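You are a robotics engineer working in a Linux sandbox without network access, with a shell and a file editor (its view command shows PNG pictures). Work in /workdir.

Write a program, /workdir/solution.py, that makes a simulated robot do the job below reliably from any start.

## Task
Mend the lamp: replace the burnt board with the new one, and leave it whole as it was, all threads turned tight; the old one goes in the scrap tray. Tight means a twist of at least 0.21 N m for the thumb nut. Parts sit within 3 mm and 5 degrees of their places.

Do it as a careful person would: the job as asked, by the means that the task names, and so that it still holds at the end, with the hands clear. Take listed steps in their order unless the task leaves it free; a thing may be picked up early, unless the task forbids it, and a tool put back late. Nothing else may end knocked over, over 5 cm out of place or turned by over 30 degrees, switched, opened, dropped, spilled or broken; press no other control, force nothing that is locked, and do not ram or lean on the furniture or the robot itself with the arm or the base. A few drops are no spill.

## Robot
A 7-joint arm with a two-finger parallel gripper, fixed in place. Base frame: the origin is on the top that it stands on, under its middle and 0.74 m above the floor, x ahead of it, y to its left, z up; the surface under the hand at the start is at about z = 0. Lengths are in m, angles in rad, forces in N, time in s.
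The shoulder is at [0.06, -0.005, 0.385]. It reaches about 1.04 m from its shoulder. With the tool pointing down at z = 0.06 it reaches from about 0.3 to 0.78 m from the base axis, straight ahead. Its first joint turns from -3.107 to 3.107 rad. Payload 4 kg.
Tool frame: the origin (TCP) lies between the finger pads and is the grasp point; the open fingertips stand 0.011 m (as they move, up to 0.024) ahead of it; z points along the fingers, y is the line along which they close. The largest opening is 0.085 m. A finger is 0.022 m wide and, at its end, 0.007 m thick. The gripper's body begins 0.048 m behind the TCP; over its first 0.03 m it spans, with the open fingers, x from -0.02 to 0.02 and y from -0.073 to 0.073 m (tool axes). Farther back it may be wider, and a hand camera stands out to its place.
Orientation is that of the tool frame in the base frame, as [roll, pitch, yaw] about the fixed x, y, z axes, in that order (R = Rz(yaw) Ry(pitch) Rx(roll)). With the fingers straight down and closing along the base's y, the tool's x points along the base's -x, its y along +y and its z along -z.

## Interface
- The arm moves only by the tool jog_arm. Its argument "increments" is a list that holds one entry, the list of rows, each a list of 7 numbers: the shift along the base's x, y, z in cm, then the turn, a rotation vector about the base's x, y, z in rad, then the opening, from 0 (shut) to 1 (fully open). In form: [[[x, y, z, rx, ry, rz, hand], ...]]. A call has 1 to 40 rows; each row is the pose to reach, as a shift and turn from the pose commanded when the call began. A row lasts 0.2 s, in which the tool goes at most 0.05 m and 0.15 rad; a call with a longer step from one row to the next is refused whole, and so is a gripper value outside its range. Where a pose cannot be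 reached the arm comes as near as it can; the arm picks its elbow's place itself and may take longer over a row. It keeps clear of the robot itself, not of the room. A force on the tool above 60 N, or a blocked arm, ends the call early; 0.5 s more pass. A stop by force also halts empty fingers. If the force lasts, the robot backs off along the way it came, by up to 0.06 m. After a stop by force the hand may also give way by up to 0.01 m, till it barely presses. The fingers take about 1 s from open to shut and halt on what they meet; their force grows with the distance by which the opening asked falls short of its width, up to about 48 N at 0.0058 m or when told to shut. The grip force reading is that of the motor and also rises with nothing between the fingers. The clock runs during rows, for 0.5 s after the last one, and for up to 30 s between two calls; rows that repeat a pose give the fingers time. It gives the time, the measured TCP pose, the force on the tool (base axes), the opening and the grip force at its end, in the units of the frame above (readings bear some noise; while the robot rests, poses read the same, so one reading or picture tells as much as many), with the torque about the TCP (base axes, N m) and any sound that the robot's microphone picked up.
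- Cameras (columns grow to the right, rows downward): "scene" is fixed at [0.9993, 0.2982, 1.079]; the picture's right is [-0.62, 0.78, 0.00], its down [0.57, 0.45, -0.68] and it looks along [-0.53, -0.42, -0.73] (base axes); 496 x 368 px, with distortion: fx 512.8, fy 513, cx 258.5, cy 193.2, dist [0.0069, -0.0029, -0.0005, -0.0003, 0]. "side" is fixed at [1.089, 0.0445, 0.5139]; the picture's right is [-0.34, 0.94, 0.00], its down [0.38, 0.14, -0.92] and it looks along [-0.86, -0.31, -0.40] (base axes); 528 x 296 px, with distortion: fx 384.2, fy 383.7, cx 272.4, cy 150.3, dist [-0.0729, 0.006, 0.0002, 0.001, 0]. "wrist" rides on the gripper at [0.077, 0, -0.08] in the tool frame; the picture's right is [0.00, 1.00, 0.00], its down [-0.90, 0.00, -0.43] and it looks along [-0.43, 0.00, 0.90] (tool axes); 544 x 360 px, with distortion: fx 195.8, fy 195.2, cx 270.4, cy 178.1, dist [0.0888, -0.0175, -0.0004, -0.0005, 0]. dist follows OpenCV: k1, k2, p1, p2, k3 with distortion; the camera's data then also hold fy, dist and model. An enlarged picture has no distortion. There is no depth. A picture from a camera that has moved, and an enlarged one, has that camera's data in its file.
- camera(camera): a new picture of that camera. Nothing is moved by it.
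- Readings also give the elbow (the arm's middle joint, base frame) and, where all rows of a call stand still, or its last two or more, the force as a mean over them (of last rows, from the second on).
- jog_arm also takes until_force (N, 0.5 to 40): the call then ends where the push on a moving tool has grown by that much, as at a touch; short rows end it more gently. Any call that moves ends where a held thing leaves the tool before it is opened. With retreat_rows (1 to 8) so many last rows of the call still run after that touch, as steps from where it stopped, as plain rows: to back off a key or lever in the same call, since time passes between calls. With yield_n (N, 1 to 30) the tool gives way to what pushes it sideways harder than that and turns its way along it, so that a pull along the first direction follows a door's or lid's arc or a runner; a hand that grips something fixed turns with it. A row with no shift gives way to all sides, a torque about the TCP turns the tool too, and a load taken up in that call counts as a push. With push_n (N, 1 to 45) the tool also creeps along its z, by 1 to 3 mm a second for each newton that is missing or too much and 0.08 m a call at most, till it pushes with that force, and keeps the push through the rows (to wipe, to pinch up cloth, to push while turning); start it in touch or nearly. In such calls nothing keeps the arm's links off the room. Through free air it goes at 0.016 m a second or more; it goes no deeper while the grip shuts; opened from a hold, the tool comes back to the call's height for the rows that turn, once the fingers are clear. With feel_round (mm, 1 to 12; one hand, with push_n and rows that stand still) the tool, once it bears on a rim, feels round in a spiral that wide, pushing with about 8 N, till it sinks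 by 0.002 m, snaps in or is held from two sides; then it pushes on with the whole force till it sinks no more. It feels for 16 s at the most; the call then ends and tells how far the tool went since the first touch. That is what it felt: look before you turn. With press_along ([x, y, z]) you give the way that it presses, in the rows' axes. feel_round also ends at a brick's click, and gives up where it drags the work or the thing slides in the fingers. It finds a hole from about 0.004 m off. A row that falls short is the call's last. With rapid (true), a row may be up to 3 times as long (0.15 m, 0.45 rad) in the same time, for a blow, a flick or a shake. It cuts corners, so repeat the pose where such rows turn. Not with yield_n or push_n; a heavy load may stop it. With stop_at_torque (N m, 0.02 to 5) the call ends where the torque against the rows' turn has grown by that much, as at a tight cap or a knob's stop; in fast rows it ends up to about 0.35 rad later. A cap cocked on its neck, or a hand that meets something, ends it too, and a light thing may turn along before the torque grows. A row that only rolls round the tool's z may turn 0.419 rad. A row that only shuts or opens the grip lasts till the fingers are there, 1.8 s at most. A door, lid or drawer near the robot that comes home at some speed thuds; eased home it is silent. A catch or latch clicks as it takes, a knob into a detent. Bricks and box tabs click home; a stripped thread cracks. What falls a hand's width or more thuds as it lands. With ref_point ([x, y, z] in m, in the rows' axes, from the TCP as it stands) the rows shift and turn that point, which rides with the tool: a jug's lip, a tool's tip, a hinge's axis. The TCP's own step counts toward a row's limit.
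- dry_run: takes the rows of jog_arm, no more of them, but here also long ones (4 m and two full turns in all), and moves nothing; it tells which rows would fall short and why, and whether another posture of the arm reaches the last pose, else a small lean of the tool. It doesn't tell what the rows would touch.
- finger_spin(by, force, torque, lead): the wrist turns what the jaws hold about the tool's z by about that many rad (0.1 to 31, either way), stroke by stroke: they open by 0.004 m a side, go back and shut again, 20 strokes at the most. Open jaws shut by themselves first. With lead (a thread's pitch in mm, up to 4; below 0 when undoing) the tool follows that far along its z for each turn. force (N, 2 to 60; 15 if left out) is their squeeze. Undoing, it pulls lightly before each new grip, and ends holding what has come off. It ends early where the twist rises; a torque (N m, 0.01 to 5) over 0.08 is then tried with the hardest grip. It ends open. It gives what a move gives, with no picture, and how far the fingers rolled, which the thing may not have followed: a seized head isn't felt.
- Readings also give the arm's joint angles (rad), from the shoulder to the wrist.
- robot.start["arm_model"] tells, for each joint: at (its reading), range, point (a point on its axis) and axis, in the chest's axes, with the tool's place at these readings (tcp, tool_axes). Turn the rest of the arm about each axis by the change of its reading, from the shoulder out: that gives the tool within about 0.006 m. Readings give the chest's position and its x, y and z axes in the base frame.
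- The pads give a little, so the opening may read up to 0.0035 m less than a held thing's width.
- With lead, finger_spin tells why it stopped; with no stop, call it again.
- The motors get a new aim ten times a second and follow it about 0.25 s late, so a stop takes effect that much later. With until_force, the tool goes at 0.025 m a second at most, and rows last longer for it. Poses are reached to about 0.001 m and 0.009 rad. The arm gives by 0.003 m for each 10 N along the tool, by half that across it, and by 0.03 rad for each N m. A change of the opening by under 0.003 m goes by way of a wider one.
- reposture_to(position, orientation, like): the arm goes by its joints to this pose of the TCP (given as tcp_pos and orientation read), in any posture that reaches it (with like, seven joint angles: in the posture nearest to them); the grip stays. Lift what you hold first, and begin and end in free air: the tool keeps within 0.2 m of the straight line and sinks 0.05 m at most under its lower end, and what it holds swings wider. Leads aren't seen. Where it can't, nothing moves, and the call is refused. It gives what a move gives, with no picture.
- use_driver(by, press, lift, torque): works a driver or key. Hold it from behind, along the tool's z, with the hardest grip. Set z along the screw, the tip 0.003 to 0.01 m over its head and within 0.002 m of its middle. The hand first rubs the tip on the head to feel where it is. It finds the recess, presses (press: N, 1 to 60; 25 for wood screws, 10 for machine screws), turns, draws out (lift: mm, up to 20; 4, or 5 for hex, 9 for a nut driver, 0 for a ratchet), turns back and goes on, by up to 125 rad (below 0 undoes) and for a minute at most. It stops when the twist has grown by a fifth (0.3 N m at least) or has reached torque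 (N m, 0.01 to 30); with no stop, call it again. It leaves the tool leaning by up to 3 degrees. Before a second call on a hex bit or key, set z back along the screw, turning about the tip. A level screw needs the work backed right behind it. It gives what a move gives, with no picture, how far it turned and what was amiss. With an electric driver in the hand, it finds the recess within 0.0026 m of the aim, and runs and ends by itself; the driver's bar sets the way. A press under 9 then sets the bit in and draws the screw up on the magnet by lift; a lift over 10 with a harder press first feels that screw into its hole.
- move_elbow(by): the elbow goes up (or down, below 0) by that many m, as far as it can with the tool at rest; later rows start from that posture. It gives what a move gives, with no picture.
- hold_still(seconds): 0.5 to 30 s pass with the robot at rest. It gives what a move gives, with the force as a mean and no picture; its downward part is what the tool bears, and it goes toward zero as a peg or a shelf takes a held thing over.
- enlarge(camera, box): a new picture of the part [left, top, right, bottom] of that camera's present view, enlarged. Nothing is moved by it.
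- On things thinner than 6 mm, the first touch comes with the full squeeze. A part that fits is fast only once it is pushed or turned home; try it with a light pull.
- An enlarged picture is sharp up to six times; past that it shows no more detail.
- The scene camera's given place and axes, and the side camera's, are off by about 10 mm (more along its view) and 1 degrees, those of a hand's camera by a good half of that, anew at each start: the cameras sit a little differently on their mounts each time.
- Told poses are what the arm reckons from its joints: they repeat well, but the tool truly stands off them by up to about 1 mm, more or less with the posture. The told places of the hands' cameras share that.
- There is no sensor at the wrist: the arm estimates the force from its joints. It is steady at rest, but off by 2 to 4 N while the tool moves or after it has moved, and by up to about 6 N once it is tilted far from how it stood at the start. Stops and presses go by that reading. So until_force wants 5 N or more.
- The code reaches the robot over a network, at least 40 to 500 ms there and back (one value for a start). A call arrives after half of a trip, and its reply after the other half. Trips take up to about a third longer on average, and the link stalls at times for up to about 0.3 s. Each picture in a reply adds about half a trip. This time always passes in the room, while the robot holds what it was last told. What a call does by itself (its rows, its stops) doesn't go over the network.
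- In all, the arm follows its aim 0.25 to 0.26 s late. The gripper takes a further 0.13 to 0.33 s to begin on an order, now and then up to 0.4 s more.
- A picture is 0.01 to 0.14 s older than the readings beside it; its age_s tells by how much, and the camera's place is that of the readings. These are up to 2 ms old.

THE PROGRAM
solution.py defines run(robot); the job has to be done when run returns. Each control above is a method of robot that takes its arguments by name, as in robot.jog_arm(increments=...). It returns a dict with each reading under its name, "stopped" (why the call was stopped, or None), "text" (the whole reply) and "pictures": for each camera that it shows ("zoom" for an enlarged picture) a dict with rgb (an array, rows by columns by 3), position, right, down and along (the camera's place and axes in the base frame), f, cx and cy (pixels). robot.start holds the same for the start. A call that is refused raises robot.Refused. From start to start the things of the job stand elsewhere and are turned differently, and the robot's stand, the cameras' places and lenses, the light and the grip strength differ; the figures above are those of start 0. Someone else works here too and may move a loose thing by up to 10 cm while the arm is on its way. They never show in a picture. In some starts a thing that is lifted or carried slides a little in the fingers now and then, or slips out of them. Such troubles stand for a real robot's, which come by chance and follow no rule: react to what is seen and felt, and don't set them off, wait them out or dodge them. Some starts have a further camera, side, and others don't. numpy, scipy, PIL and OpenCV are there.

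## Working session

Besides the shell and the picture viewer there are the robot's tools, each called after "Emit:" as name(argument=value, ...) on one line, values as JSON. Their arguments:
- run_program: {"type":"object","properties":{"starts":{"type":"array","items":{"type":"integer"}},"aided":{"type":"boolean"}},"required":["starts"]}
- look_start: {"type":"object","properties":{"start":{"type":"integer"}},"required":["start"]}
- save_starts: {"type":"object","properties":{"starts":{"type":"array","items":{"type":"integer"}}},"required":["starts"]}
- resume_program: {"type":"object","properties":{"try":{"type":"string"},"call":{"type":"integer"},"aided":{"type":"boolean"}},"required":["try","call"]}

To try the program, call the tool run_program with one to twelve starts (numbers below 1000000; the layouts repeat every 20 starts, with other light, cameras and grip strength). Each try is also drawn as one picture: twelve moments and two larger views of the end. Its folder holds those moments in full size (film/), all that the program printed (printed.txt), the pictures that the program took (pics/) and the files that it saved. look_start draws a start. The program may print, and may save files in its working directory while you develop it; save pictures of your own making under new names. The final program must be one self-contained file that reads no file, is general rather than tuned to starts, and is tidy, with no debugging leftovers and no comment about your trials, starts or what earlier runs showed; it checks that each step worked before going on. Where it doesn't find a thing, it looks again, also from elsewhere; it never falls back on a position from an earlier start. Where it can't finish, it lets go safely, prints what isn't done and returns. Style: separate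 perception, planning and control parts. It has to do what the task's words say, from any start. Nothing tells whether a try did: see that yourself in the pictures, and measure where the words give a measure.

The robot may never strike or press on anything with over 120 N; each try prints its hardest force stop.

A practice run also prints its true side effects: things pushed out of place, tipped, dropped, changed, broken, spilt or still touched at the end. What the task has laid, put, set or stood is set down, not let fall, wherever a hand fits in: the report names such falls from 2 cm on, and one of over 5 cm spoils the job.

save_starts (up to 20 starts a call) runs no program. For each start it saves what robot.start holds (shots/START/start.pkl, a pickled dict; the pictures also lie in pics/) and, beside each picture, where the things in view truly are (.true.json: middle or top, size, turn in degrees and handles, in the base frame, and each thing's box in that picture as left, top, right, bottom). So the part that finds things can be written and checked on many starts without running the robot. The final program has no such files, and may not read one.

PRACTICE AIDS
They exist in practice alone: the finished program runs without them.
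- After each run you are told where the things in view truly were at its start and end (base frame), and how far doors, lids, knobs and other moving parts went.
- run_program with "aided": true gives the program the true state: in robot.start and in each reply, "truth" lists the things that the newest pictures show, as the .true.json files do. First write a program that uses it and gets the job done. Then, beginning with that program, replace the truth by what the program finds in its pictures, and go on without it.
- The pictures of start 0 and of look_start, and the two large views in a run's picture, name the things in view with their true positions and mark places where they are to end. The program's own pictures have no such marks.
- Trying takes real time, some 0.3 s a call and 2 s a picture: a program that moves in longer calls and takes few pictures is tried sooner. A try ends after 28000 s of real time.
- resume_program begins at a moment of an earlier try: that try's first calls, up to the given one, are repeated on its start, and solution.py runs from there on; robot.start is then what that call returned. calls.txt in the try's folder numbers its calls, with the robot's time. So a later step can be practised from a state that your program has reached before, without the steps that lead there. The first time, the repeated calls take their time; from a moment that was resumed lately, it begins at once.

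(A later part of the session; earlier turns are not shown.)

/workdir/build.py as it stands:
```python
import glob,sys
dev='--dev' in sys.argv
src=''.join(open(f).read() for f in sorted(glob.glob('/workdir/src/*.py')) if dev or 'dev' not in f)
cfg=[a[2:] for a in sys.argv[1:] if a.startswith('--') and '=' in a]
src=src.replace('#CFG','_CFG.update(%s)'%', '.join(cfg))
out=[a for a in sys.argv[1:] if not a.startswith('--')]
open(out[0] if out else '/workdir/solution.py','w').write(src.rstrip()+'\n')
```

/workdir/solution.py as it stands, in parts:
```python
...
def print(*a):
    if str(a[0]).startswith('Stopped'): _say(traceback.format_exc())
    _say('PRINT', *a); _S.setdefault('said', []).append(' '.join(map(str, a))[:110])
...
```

Emit:
resume_program(try="027_start84", call=839, aided=true)

```text
start 84: the program ran to its end; ended at 2618 s after 153 calls; force stops 0; side effects: none; picture: runs/029_start84/film.png
truly, at the start (base frame, m): board middle [0.911, -0.161, 0.009], turned 86.0 degrees; reflector middle [0.55, -0.187, 0.08], turned -180.0 degrees; amber shield middle [0.55, -0.187, 0.096], turned -180.0 degrees; thumb nut middle [0.635, -0.187, 0.113], turned -180.0 degrees; thumb nut middle [0.465, -0.187, 0.113], turned -180.0 degrees; burnt board middle [0.55, -0.187, 0.064], turned -180.0 degrees; scrap top [0.17, -0.24, 0.004], turned -180.0 degrees; lid middle [0.27, -0.05, 0.164], turned 173.0 degrees; full ink bottle middle [0.27, -0.05, 0.084], turned 173.0 degrees
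truly, at the end (base frame, m): board middle [0.551, -0.187, 0.064], turned -180.0 degrees; reflector middle [0.549, -0.187, 0.08], turned 180.0 degrees; amber shield middle [0.551, -0.186, 0.096], turned 0.0 degrees; thumb nut middle [0.717, -0.113, 0.01], turned -156.0 degrees; thumb nut middle [0.355, -0.111, 0.01], turned -75.0 degrees; burnt board middle [0.172, -0.24, 0.013], turned -179.0 degrees; scrap top [0.17, -0.24, 0.004], turned -180.0 degrees; lid middle [0.27, -0.05, 0.164], turned 173.0 degrees; leaflet middle [0.609, -0.491, 0.133], turned -179.0 degrees; full ink bottle middle [0.27, -0.05, 0.084], turned 173.0 degrees
1 lines; last: done
```

```bash
cd /workdir && python3 lint.py | grep -v shadows; python3 build.py && cp solution.py bak/solution_030.py && cp -r src bak/src_0440 && wc -l solution.py && awk 'length>120' solution.py | wc -l
```

```text
long [] lines 2194
2194 solution.py
0
```

Emit:
run_program(starts=[96,97,98,99,100,101,102,103,104,105,106,107], aided=false)

```text
start 96: the program ran to its end; ended at 1794 s after 905 calls; force stops 0; side effects: none; picture: runs/030_start96/film.png
truly, at the start (base frame, m): board middle [0.029, 0.354, 0.009], turned -68.0 degrees; reflector middle [0.257, 0.451, 0.08], turned 45.0 degrees; lamp window middle [0.257, 0.451, 0.093], turned 45.0 degrees; amber shield middle [0.257, 0.451, 0.096], turned 45.0 degrees; thumb nut middle [0.196, 0.39, 0.113], turned 45.0 degrees; thumb nut middle [0.317, 0.511, 0.113], turned 45.0 degrees; burnt board middle [0.257, 0.451, 0.064], turned 45.0 degrees; scrap top [0.488, 0.757, 0.004], turned 45.0 degrees; leaflet middle [0.033, 0.689, 0.133], turned 55.0 degrees
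truly, at the end (base frame, m): board middle [0.257, 0.451, 0.064], turned -135.0 degrees; reflector middle [0.256, 0.451, 0.08], turned 45.0 degrees; lamp window middle [0.257, 0.45, 0.093], turned 45.0 degrees; amber shield middle [0.256, 0.45, 0.096], turned 45.0 degrees; thumb nut middle [0.196, 0.39, 0.113], turned -62.0 degrees; thumb nut middle [0.317, 0.511, 0.113], turned -32.0 degrees; burnt board middle [0.488, 0.757, 0.013], turned 45.0 degrees; scrap top [0.488, 0.757, 0.004], turned 45.0 degrees; lid middle [0.551, 0.552, 0.164], turned 38.0 degrees; leaflet middle [0.033, 0.689, 0.133], turned 55.0 degrees; full ink bottle middle [0.551, 0.552, 0.084], turned 38.0 degrees
Trying again: the thing slipped out of the fingers.
Trying again: the thing slipped out of the fingers.
The second thumb nut stands a twist of 0.42 N m.
The first thumb nut stands a twist of 0.37 N m.
The second thumb nut stands a twist of 0.41 N m.
The lamp is mended and the burnt board is in the scrap tray.

start 97: the program ran to its end; ended at 1507 s after 848 calls; force stops 0; side effects: none; picture: runs/030_start97/film.png
truly, at the start (base frame, m): board middle [0.325, 0.074, 0.009], turned -161.0 degrees; reflector middle [0.539, 0.168, 0.08], turned 45.0 degrees; lamp window middle [0.539, 0.168, 0.093], turned 45.0 degrees; amber shield middle [0.539, 0.168, 0.096], turned 45.0 degrees; thumb nut middle [0.479, 0.108, 0.113], turned 45.0 degrees; thumb nut middle [0.6, 0.228, 0.113], turned 45.0 degrees; burnt board middle [0.539, 0.168, 0.064], turned 45.0 degrees; scrap top [0.771, 0.474, 0.004], turned 45.0 degrees
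truly, at the end (base frame, m): board middle [0.54, 0.168, 0.064], turned -135.0 degrees; reflector middle [0.54, 0.168, 0.08], turned 45.0 degrees; lamp window middle [0.54, 0.168, 0.093], turned 45.0 degrees; amber shield middle [0.54, 0.168, 0.096], turned 45.0 degrees; thumb nut middle [0.479, 0.108, 0.113], turned 10.0 degrees; thumb nut middle [0.6, 0.228, 0.113], turned 62.0 degrees; burnt board middle [0.771, 0.474, 0.013], turned 45.0 degrees; scrap top [0.771, 0.474, 0.004], turned 45.0 degrees; lid middle [0.834, 0.269, 0.164], turned 38.0 degrees; full ink bottle middle [0.834, 0.269, 0.084], turned 38.0 degrees; leaflet middle [0.389, 0.476, 0.133], turned 38.0 degrees
Trying again: the reflector is no longer where it was.
The second thumb nut stands a twist of 0.57 N m.
The first thumb nut stands a twist of 0.43 N m.
The second thumb nut stands a twist of 0.44 N m.
The lamp is mended and the burnt board is in the scrap tray.

start 98: the program ran to its end; ended at 1362 s after 831 calls; force stops 0; side effects: none; picture: runs/030_start98/film.png
truly, at the start (base frame, m): board middle [0.825, -0.164, 0.009], turned 2.0 degrees; reflector middle [0.45, -0.187, 0.08], turned -180.0 degrees; lamp window middle [0.45, -0.187, 0.093], turned -180.0 degrees; amber shield middle [0.45, -0.187, 0.096], turned -180.0 degrees; thumb nut middle [0.535, -0.187, 0.113], turned -180.0 degrees; thumb nut middle [0.365, -0.187, 0.113], turned -180.0 degrees; burnt board middle [0.45, -0.187, 0.064], turned -180.0 degrees; scrap top [0.07, -0.24, 0.004], turned -180.0 degrees
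truly, at the end (base frame, m): board middle [0.45, -0.187, 0.064], turned 0.0 degrees; reflector middle [0.449, -0.188, 0.08], turned -180.0 degrees; lamp window middle [0.45, -0.187, 0.093], turned 180.0 degrees; amber shield middle [0.45, -0.187, 0.096], turned 180.0 degrees; thumb nut middle [0.535, -0.187, 0.113], turned -134.0 degrees; thumb nut middle [0.365, -0.187, 0.113], turned 125.0 degrees; burnt board middle [0.071, -0.248, 0.013], turned 179.0 degrees; scrap top [0.07, -0.24, 0.004], turned -180.0 degrees; lid middle [0.17, -0.05, 0.164], turned 173.0 degrees; leaflet middle [0.373, -0.469, 0.133], turned -178.0 degrees; full ink bottle middle [0.17, -0.05, 0.084], turned 173.0 degrees
The second thumb nut stands a twist of 0.42 N m.
The first thumb nut stands a twist of 0.52 N m.
The second thumb nut stands a twist of 0.38 N m.
The lamp is mended and the burnt board is in the scrap tray.

start 99: the program ran to its end; ended at 1447 s after 899 calls; force stops 0; side effects: none; picture: runs/030_start99/film.png
truly, at the start (base frame, m): board middle [0.135, 0.262, 0.009], turned -95.0 degrees; reflector middle [0.38, -0.115, 0.08], turned -45.0 degrees; amber shield middle [0.38, -0.115, 0.096], turned -45.0 degrees; thumb nut middle [0.32, -0.055, 0.113], turned -45.0 degrees; thumb nut middle [0.44, -0.175, 0.113], turned -45.0 degrees; burnt board middle [0.38, -0.115, 0.064], turned -45.0 degrees; scrap top [0.686, -0.346, 0.004], turned -45.0 degrees; lid middle [0.481, -0.41, 0.164], turned -52.0 degrees; full ink bottle middle [0.481, -0.41, 0.084], turned -52.0 degrees; scrap tray middle [0.686, -0.346, 0.015], turned -45.0 degrees
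truly, at the end (base frame, m): board middle [0.38, -0.116, 0.064], turned 135.0 degrees; reflector middle [0.38, -0.115, 0.08], turned -45.0 degrees; amber shield middle [0.379, -0.115, 0.096], turned -45.0 degrees; thumb nut middle [0.32, -0.055, 0.113], turned -115.0 degrees; thumb nut middle [0.44, -0.175, 0.113], turned -10.0 degrees; burnt board middle [0.686, -0.347, 0.013], turned -45.0 degrees; scrap top [0.686, -0.346, 0.004], turned -45.0 degrees; lid middle [0.481, -0.41, 0.164], turned -52.0 degrees; leaflet middle [0.526, 0.127, 0.133], turned -56.0 degrees; full ink bottle middle [0.481, -0.41, 0.084], turned -52.0 degrees
The second thumb nut stands a twist of 0.42 N m.
The first thumb nut stands a twist of 0.53 N m.
The second thumb nut stands a twist of 0.40 N m.
The lamp is mended and the burnt board is in the scrap tray.

start 100: the program ran to its end; ended at 1405 s after 853 calls; force stops 0; side effects: none; picture: runs/030_start100/film.png
truly, at the start (base frame, m): board middle [0.49, -0.325, 0.009], turned 53.0 degrees; reflector middle [0.5, -0.187, 0.08], turned -180.0 degrees; lamp window middle [0.5, -0.187, 0.093], turned -180.0 degrees; amber shield middle [0.5, -0.187, 0.096], turned -180.0 degrees; thumb nut middle [0.585, -0.187, 0.113], turned -180.0 degrees; thumb nut middle [0.415, -0.187, 0.113], turned -180.0 degrees; burnt board middle [0.5, -0.187, 0.064], turned -180.0 degrees; scrap top [0.12, -0.24, 0.004], turned -180.0 degrees; lid middle [0.22, -0.05, 0.164], turned 173.0 degrees; leaflet middle [0.376, -0.538, 0.133], turned 172.0 degrees
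truly, at the end (base frame, m): board middle [0.5, -0.187, 0.064], turned -1.0 degrees; reflector middle [0.501, -0.187, 0.08], turned -180.0 degrees; lamp window middle [0.501, -0.187, 0.093], turned 180.0 degrees; amber shield middle [0.5, -0.187, 0.096], turned 180.0 degrees; thumb nut middle [0.585, -0.187, 0.113], turned -164.0 degrees; thumb nut middle [0.415, -0.187, 0.113], turned 159.0 degrees; burnt board middle [0.121, -0.24, 0.013], turned 180.0 degrees; scrap top [0.12, -0.24, 0.004], turned -180.0 degrees; lid middle [0.22, -0.05, 0.164], turned 173.0 degrees; full ink bottle middle [0.22, -0.05, 0.084], turned 173.0 degrees; leaflet middle [0.376, -0.538, 0.133], turned 172.0 degrees
The second thumb nut stands a twist of 0.39 N m.
The first thumb nut stands a twist of 0.38 N m.
The second thumb nut stands a twist of 0.38 N m.
The lamp is mended and the burnt board is in the scrap tray.

start 101: the program ran to its end; ended at 1285 s after 796 calls; force stops 0; side effects: none; picture: runs/030_start101/film.png
truly, at the start (base frame, m): board middle [0.217, 0.236, 0.009], turned -29.0 degrees; reflector middle [0.327, 0.38, 0.08], turned 45.0 degrees; amber shield middle [0.327, 0.38, 0.096], turned 45.0 degrees; thumb nut middle [0.267, 0.32, 0.113], turned 45.0 degrees; thumb nut middle [0.387, 0.44, 0.113], turned 45.0 degrees; burnt board middle [0.327, 0.38, 0.064], turned 45.0 degrees; scrap top [0.559, 0.686, 0.004], turned 45.0 degrees; lid middle [0.622, 0.481, 0.164], turned 38.0 degrees; leaflet middle [0.043, 0.562, 0.133], turned 53.0 degrees
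truly, at the end (base frame, m): board middle [0.327, 0.38, 0.064], turned 45.0 degrees; reflector middle [0.328, 0.38, 0.08], turned 45.0 degrees; amber shield middle [0.327, 0.38, 0.096], turned 45.0 degrees; thumb nut middle [0.267, 0.32, 0.113], turned 9.0 degrees; thumb nut middle [0.387, 0.44, 0.113], turned 99.0 degrees; burnt board middle [0.559, 0.686, 0.013], turned 45.0 degrees; scrap top [0.559, 0.686, 0.004], turned 45.0 degrees; lid middle [0.622, 0.481, 0.164], turned 38.0 degrees; full ink bottle middle [0.622, 0.481, 0.084], turned 38.0 degrees; leaflet middle [0.043, 0.562, 0.133], turned 53.0 degrees
The second thumb nut stands a twist of 0.53 N m.
The first thumb nut stands a twist of 0.44 N m.
The second thumb nut stands a twist of 0.40 N m.
The lamp is mended and the burnt board is in the scrap tray.

start 102: the program ran to its end; ended at 1476 s after 829 calls; force stops 0; side effects: none; picture: runs/030_start102/film.png
truly, at the start (base frame, m): board middle [0.165, 0.246, 0.009], turned 61.0 degrees; reflector middle [0.4, 0.137, 0.08], turned 0.0 degrees; lamp window middle [0.4, 0.137, 0.093], turned 0.0 degrees; amber shield middle [0.4, 0.137, 0.096], turned 0.0 degrees; thumb nut middle [0.315, 0.137, 0.113], turned 0.0 degrees; thumb nut middle [0.485, 0.137, 0.113], turned 0.0 degrees; burnt board middle [0.4, 0.137, 0.064], turned 0.0 degrees; scrap top [0.78, 0.19, 0.004], turned 0.0 degrees; lid middle [0.68, 0.0, 0.164], turned -7.0 degrees; full ink bottle middle [0.68, 0.0, 0.084], turned -7.0 degrees
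truly, at the end (base frame, m): board middle [0.401, 0.137, 0.064], turned 0.0 degrees; reflector middle [0.401, 0.137, 0.08], turned 0.0 degrees; lamp window middle [0.401, 0.137, 0.093], turned 0.0 degrees; amber shield middle [0.4, 0.137, 0.096], turned 0.0 degrees; thumb nut middle [0.315, 0.137, 0.113], turned -20.0 degrees; thumb nut middle [0.485, 0.137, 0.113], turned 68.0 degrees; burnt board middle [0.779, 0.189, 0.013], turned 0.0 degrees; scrap top [0.78, 0.19, 0.004], turned 0.0 degrees; lid middle [0.68, 0.0, 0.164], turned -7.0 degrees; full ink bottle middle [0.68, 0.0, 0.084], turned -7.0 degrees; leaflet middle [0.357, 0.481, 0.133], turned 1.0 degrees
The second thumb nut stands a twist of 0.36 N m.
The first thumb nut stands a twist of 0.40 N m.
The second thumb nut stands a twist of 0.58 N m.
The lamp is mended and the burnt board is in the scrap tray.

start 103: the program ran to its end; ended at 1677 s after 970 calls; force stops 0; side effects: none; picture: runs/030_start103/film.png
truly, at the start (base frame, m): board middle [-0.003, 0.257, 0.009], turned 147.0 degrees; reflector middle [0.35, 0.187, 0.08], turned 0.0 degrees; lamp window middle [0.35, 0.187, 0.093], turned 0.0 degrees; amber shield middle [0.35, 0.187, 0.096], turned 0.0 degrees; thumb nut middle [0.265, 0.187, 0.113], turned 0.0 degrees; thumb nut middle [0.435, 0.187, 0.113], turned 0.0 degrees; burnt board middle [0.35, 0.187, 0.064], turned 0.0 degrees; scrap top [0.73, 0.24, 0.004], turned 0.0 degrees; leaflet middle [0.451, 0.527, 0.133], turned 10.0 degrees
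truly, at the end (base frame, m): board middle [0.35, 0.187, 0.064], turned 0.0 degrees; reflector middle [0.35, 0.187, 0.08], turned 0.0 degrees; lamp window middle [0.351, 0.187, 0.093], turned 0.0 degrees; amber shield middle [0.349, 0.186, 0.096], turned 0.0 degrees; thumb nut middle [0.265, 0.187, 0.113], turned -105.0 degrees; thumb nut middle [0.435, 0.187, 0.113], turned 6.0 degrees; burnt board middle [0.72, 0.239, 0.013], turned 0.0 degrees; scrap top [0.73, 0.24, 0.004], turned 0.0 degrees; lid middle [0.63, 0.05, 0.164], turned -7.0 degrees; full ink bottle middle [0.63, 0.05, 0.084], turned -7.0 degrees; leaflet middle [0.451, 0.527, 0.133], turned 10.0 degrees
Trying again: the thing slipped out of the fingers.
The second thumb nut stands a twist of 0.42 N m.
The first thumb nut stands a twist of 0.38 N m.
The second thumb nut stands a twist of 0.43 N m.
The lamp is mended and the burnt board is in the scrap tray.

start 104: the program ran to its end; ended at 1640 s after 924 calls; force stops 0; side effects: none; picture: runs/030_start104/film.png
truly, at the start (base frame, m): board middle [0.911, -0.161, 0.009], turned 86.0 degrees; reflector middle [0.55, -0.187, 0.08], turned -180.0 degrees; amber shield middle [0.55, -0.187, 0.096], turned -180.0 degrees; thumb nut middle [0.635, -0.187, 0.113], turned -180.0 degrees; thumb nut middle [0.465, -0.187, 0.113], turned -180.0 degrees; burnt board middle [0.55, -0.187, 0.064], turned -180.0 degrees; lid middle [0.27, -0.05, 0.164], turned 173.0 degrees; full ink bottle middle [0.27, -0.05, 0.084], turned 173.0 degrees
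truly, at the end (base frame, m): board middle [0.55, -0.187, 0.064], turned 180.0 degrees; reflector middle [0.551, -0.187, 0.08], turned -180.0 degrees; amber shield middle [0.551, -0.188, 0.096], turned 180.0 degrees; thumb nut middle [0.635, -0.187, 0.113], turned 175.0 degrees; thumb nut middle [0.465, -0.187, 0.113], turned 152.0 degrees; burnt board middle [0.171, -0.239, 0.013], turned 180.0 degrees; scrap top [0.17, -0.24, 0.004], turned -180.0 degrees; lid middle [0.27, -0.05, 0.164], turned 173.0 degrees; leaflet middle [0.609, -0.491, 0.133], turned -179.0 degrees; full ink bottle middle [0.27, -0.05, 0.084], turned 173.0 degrees
The second thumb nut stands a twist of 0.41 N m.
The first thumb nut stands a twist of 0.44 N m.
The second thumb nut stands a twist of 0.38 N m.
The lamp is mended and the burnt board is in the scrap tray.

start 105: the program ran to its end; ended at 1358 s after 841 calls; force stops 0; side effects: none; picture: runs/030_start105/film.png
truly, at the start (base frame, m): board middle [0.727, 0.512, 0.009], turned 168.0 degrees; reflector middle [0.521, 0.257, 0.08], turned -135.0 degrees; lamp window middle [0.521, 0.257, 0.093], turned -135.0 degrees; amber shield middle [0.521, 0.257, 0.096], turned -135.0 degrees; thumb nut middle [0.581, 0.317, 0.113], turned -135.0 degrees; thumb nut middle [0.461, 0.197, 0.113], turned -135.0 degrees; burnt board middle [0.521, 0.257, 0.064], turned -135.0 degrees; scrap top [0.29, -0.049, 0.004], turned -135.0 degrees; lid middle [0.226, 0.156, 0.164], turned -142.0 degrees; full ink bottle middle [0.226, 0.156, 0.084], turned -142.0 degrees
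truly, at the end (base frame, m): board middle [0.522, 0.257, 0.064], turned -135.0 degrees; reflector middle [0.522, 0.257, 0.08], turned -135.0 degrees; lamp window middle [0.521, 0.256, 0.093], turned -135.0 degrees; amber shield middle [0.522, 0.256, 0.096], turned -135.0 degrees; thumb nut middle [0.581, 0.317, 0.113], turned -104.0 degrees; thumb nut middle [0.461, 0.197, 0.113], turned -162.0 degrees; burnt board middle [0.3, -0.042, 0.013], turned -136.0 degrees; scrap top [0.29, -0.049, 0.004], turned -135.0 degrees; lid middle [0.226, 0.156, 0.164], turned -142.0 degrees; leaflet middle [0.777, 0.126, 0.133], turned -150.0 degrees; full ink bottle middle [0.226, 0.156, 0.084], turned -142.0 degrees
The second thumb nut stands a twist of 0.76 N m.
The first thumb nut stands a twist of 0.43 N m.
The second thumb nut stands a twist of 0.39 N m.
The lamp is mended and the burnt board is in the scrap tray.

start 106: the program ran to its end; ended at 1476 s after 804 calls; force stops 0; side effects: none; picture: runs/030_start106/film.png
truly, at the start (base frame, m): board middle [0.303, 0.328, 0.009], turned -166.0 degrees; reflector middle [0.4, 0.137, 0.08], turned 0.0 degrees; lamp window middle [0.4, 0.137, 0.093], turned 0.0 degrees; amber shield middle [0.4, 0.137, 0.096], turned 0.0 degrees; thumb nut middle [0.315, 0.137, 0.113], turned 0.0 degrees; thumb nut middle [0.485, 0.137, 0.113], turned 0.0 degrees; burnt board middle [0.4, 0.137, 0.064], turned 0.0 degrees; scrap top [0.78, 0.19, 0.004], turned 0.0 degrees; lid middle [0.68, 0.0, 0.164], turned -7.0 degrees; full ink bottle middle [0.68, 0.0, 0.084], turned -7.0 degrees; scrap tray middle [0.78, 0.19, 0.015], turned 0.0 degrees
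truly, at the end (base frame, m): board middle [0.401, 0.136, 0.064], turned 180.0 degrees; reflector middle [0.4, 0.137, 0.08], turned 0.0 degrees; lamp window middle [0.4, 0.137, 0.093], turned 0.0 degrees; amber shield middle [0.4, 0.137, 0.096], turned 0.0 degrees; thumb nut middle [0.315, 0.137, 0.113], turned -39.0 degrees; thumb nut middle [0.485, 0.137, 0.113], turned 67.0 degrees; burnt board middle [0.782, 0.19, 0.013], turned 0.0 degrees; scrap top [0.78, 0.19, 0.004], turned 0.0 degrees; lid middle [0.68, 0.0, 0.164], turned -7.0 degrees; full ink bottle middle [0.68, 0.0, 0.084], turned -7.0 degrees; leaflet middle [0.435, 0.506, 0.133], turned -1.0 degrees
The second thumb nut stands a twist of 0.41 N m.
The first thumb nut stands a twist of 0.41 N m.
The second thumb nut stands a twist of 0.48 N m.
The lamp is mended and the burnt board is in the scrap tray.

start 107: the program ran to its end; ended at 2250 s after 1087 calls; force stops 0; side effects: none; picture: runs/030_start107/film.png
truly, at the start (base frame, m): board middle [0.861, -0.33, 0.009], turned -156.0 degrees; reflector middle [0.5, -0.187, 0.08], turned -180.0 degrees; lamp window middle [0.5, -0.187, 0.093], turned -180.0 degrees; amber shield middle [0.5, -0.187, 0.096], turned -180.0 degrees; thumb nut middle [0.585, -0.187, 0.113], turned -180.0 degrees; thumb nut middle [0.415, -0.187, 0.113], turned -180.0 degrees; burnt board middle [0.5, -0.187, 0.064], turned -180.0 degrees; scrap top [0.12, -0.24, 0.004], turned -180.0 degrees; leaflet middle [0.421, -0.533, 0.133], turned 170.0 degrees; scrap tray middle [0.12, -0.24, 0.015], turned -180.0 degrees; lid middle [0.22, -0.05, 0.164], turned 173.0 degrees
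truly, at the end (base frame, m): board middle [0.501, -0.187, 0.064], turned 180.0 degrees; reflector middle [0.499, -0.187, 0.08], turned 180.0 degrees; lamp window middle [0.5, -0.188, 0.093], turned -180.0 degrees; amber shield middle [0.501, -0.187, 0.096], turned 180.0 degrees; thumb nut middle [0.585, -0.187, 0.113], turned -54.0 degrees; thumb nut middle [0.415, -0.187, 0.113], turned 117.0 degrees; burnt board middle [0.122, -0.24, 0.013], turned 180.0 degrees; scrap top [0.12, -0.24, 0.004], turned -180.0 degrees; lid middle [0.22, -0.05, 0.164], turned 173.0 degrees; full ink bottle middle [0.22, -0.05, 0.084], turned 173.0 degrees; leaflet middle [0.421, -0.533, 0.133], turned 170.0 degrees
Trying again: the thing slipped out of the fingers.
Trying again: the thing slipped out of the fingers.
The second thumb nut stands a twist of 0.44 N m.
The first thumb nut stands a twist of 0.47 N m.
The second thumb nut stands a twist of 0.49 N m.
The lamp is mended and the burnt board is in the scrap tray.
```

```bash
cd /workdir; ls runs/030_start99 runs/030_start99/film; ls runs/030_start99/pics | tail -4; python3 -c "
from PIL import Image
for s in (99,101,104):
    print(Image.open(f'runs/030_start{s}/film.png').size)"
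```

```text
runs/030_start99:
calls.txt
film
film.png
pics
printed.txt
solution.py

runs/030_start99/film:
00_0s.png
01_59s.png
02_99s.png
03_177s.png
04_250s.png
05_353s.png
06_488s.png
07_670s.png
08_876s.png
09_1077s.png
10_1258s.png
11_1447s.png
953_zoom.json
953_zoom.png
956_wrist.json
956_wrist.png
(1280, 1000)
(1280, 1000)
(1280, 1000)
```

View /workdir/runs/030_start99/film.png

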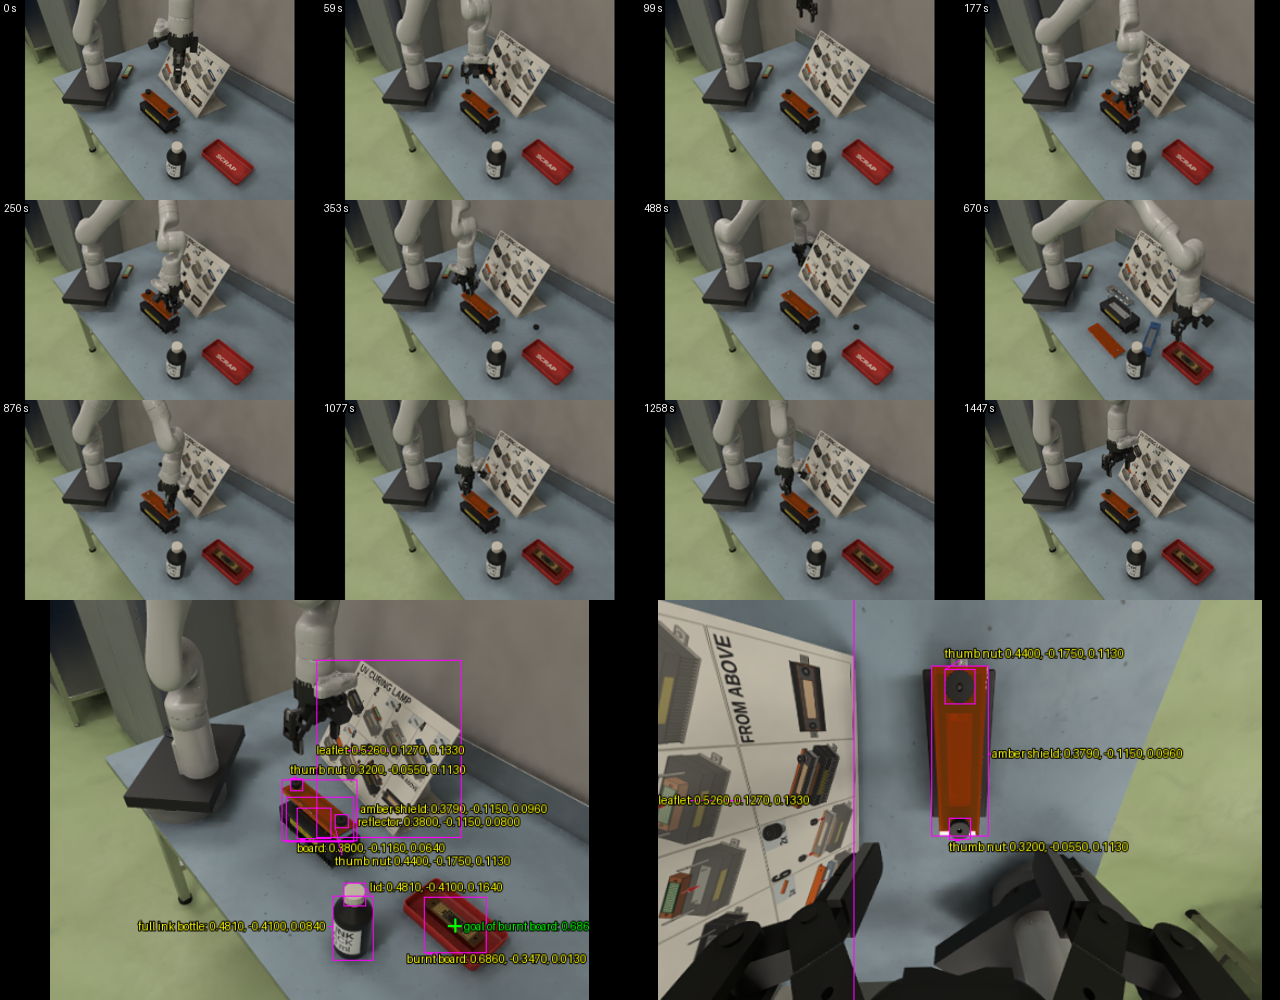

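```bash
cd /workdir && cat > lastframes.py <<'EOF'
import sys,glob
from PIL import Image,ImageDraw
fs=[sorted(glob.glob(d+'/film/*.png'))[-1] for d in sorted(glob.glob(f'runs/{sys.argv[1]}_start*'),key=lambda d:int(d.split('start')[1]))]
W,H=400,297; im=Image.new('RGB',(4*W,H*((len(fs)+3)//4)))
for k,f in enumerate(fs):
    t=Image.open(f).convert('RGB').resize((W,H),Image.LANCZOS); ImageDraw.Draw(t).text((4,4),f.split('/')[1],fill=(255,255,0)); im.paste(t,(k%4*W,k//4*H))
im.save('tmp/last.png')
EOF
python3 lastframes.py 030
```

```text
(no output)
```

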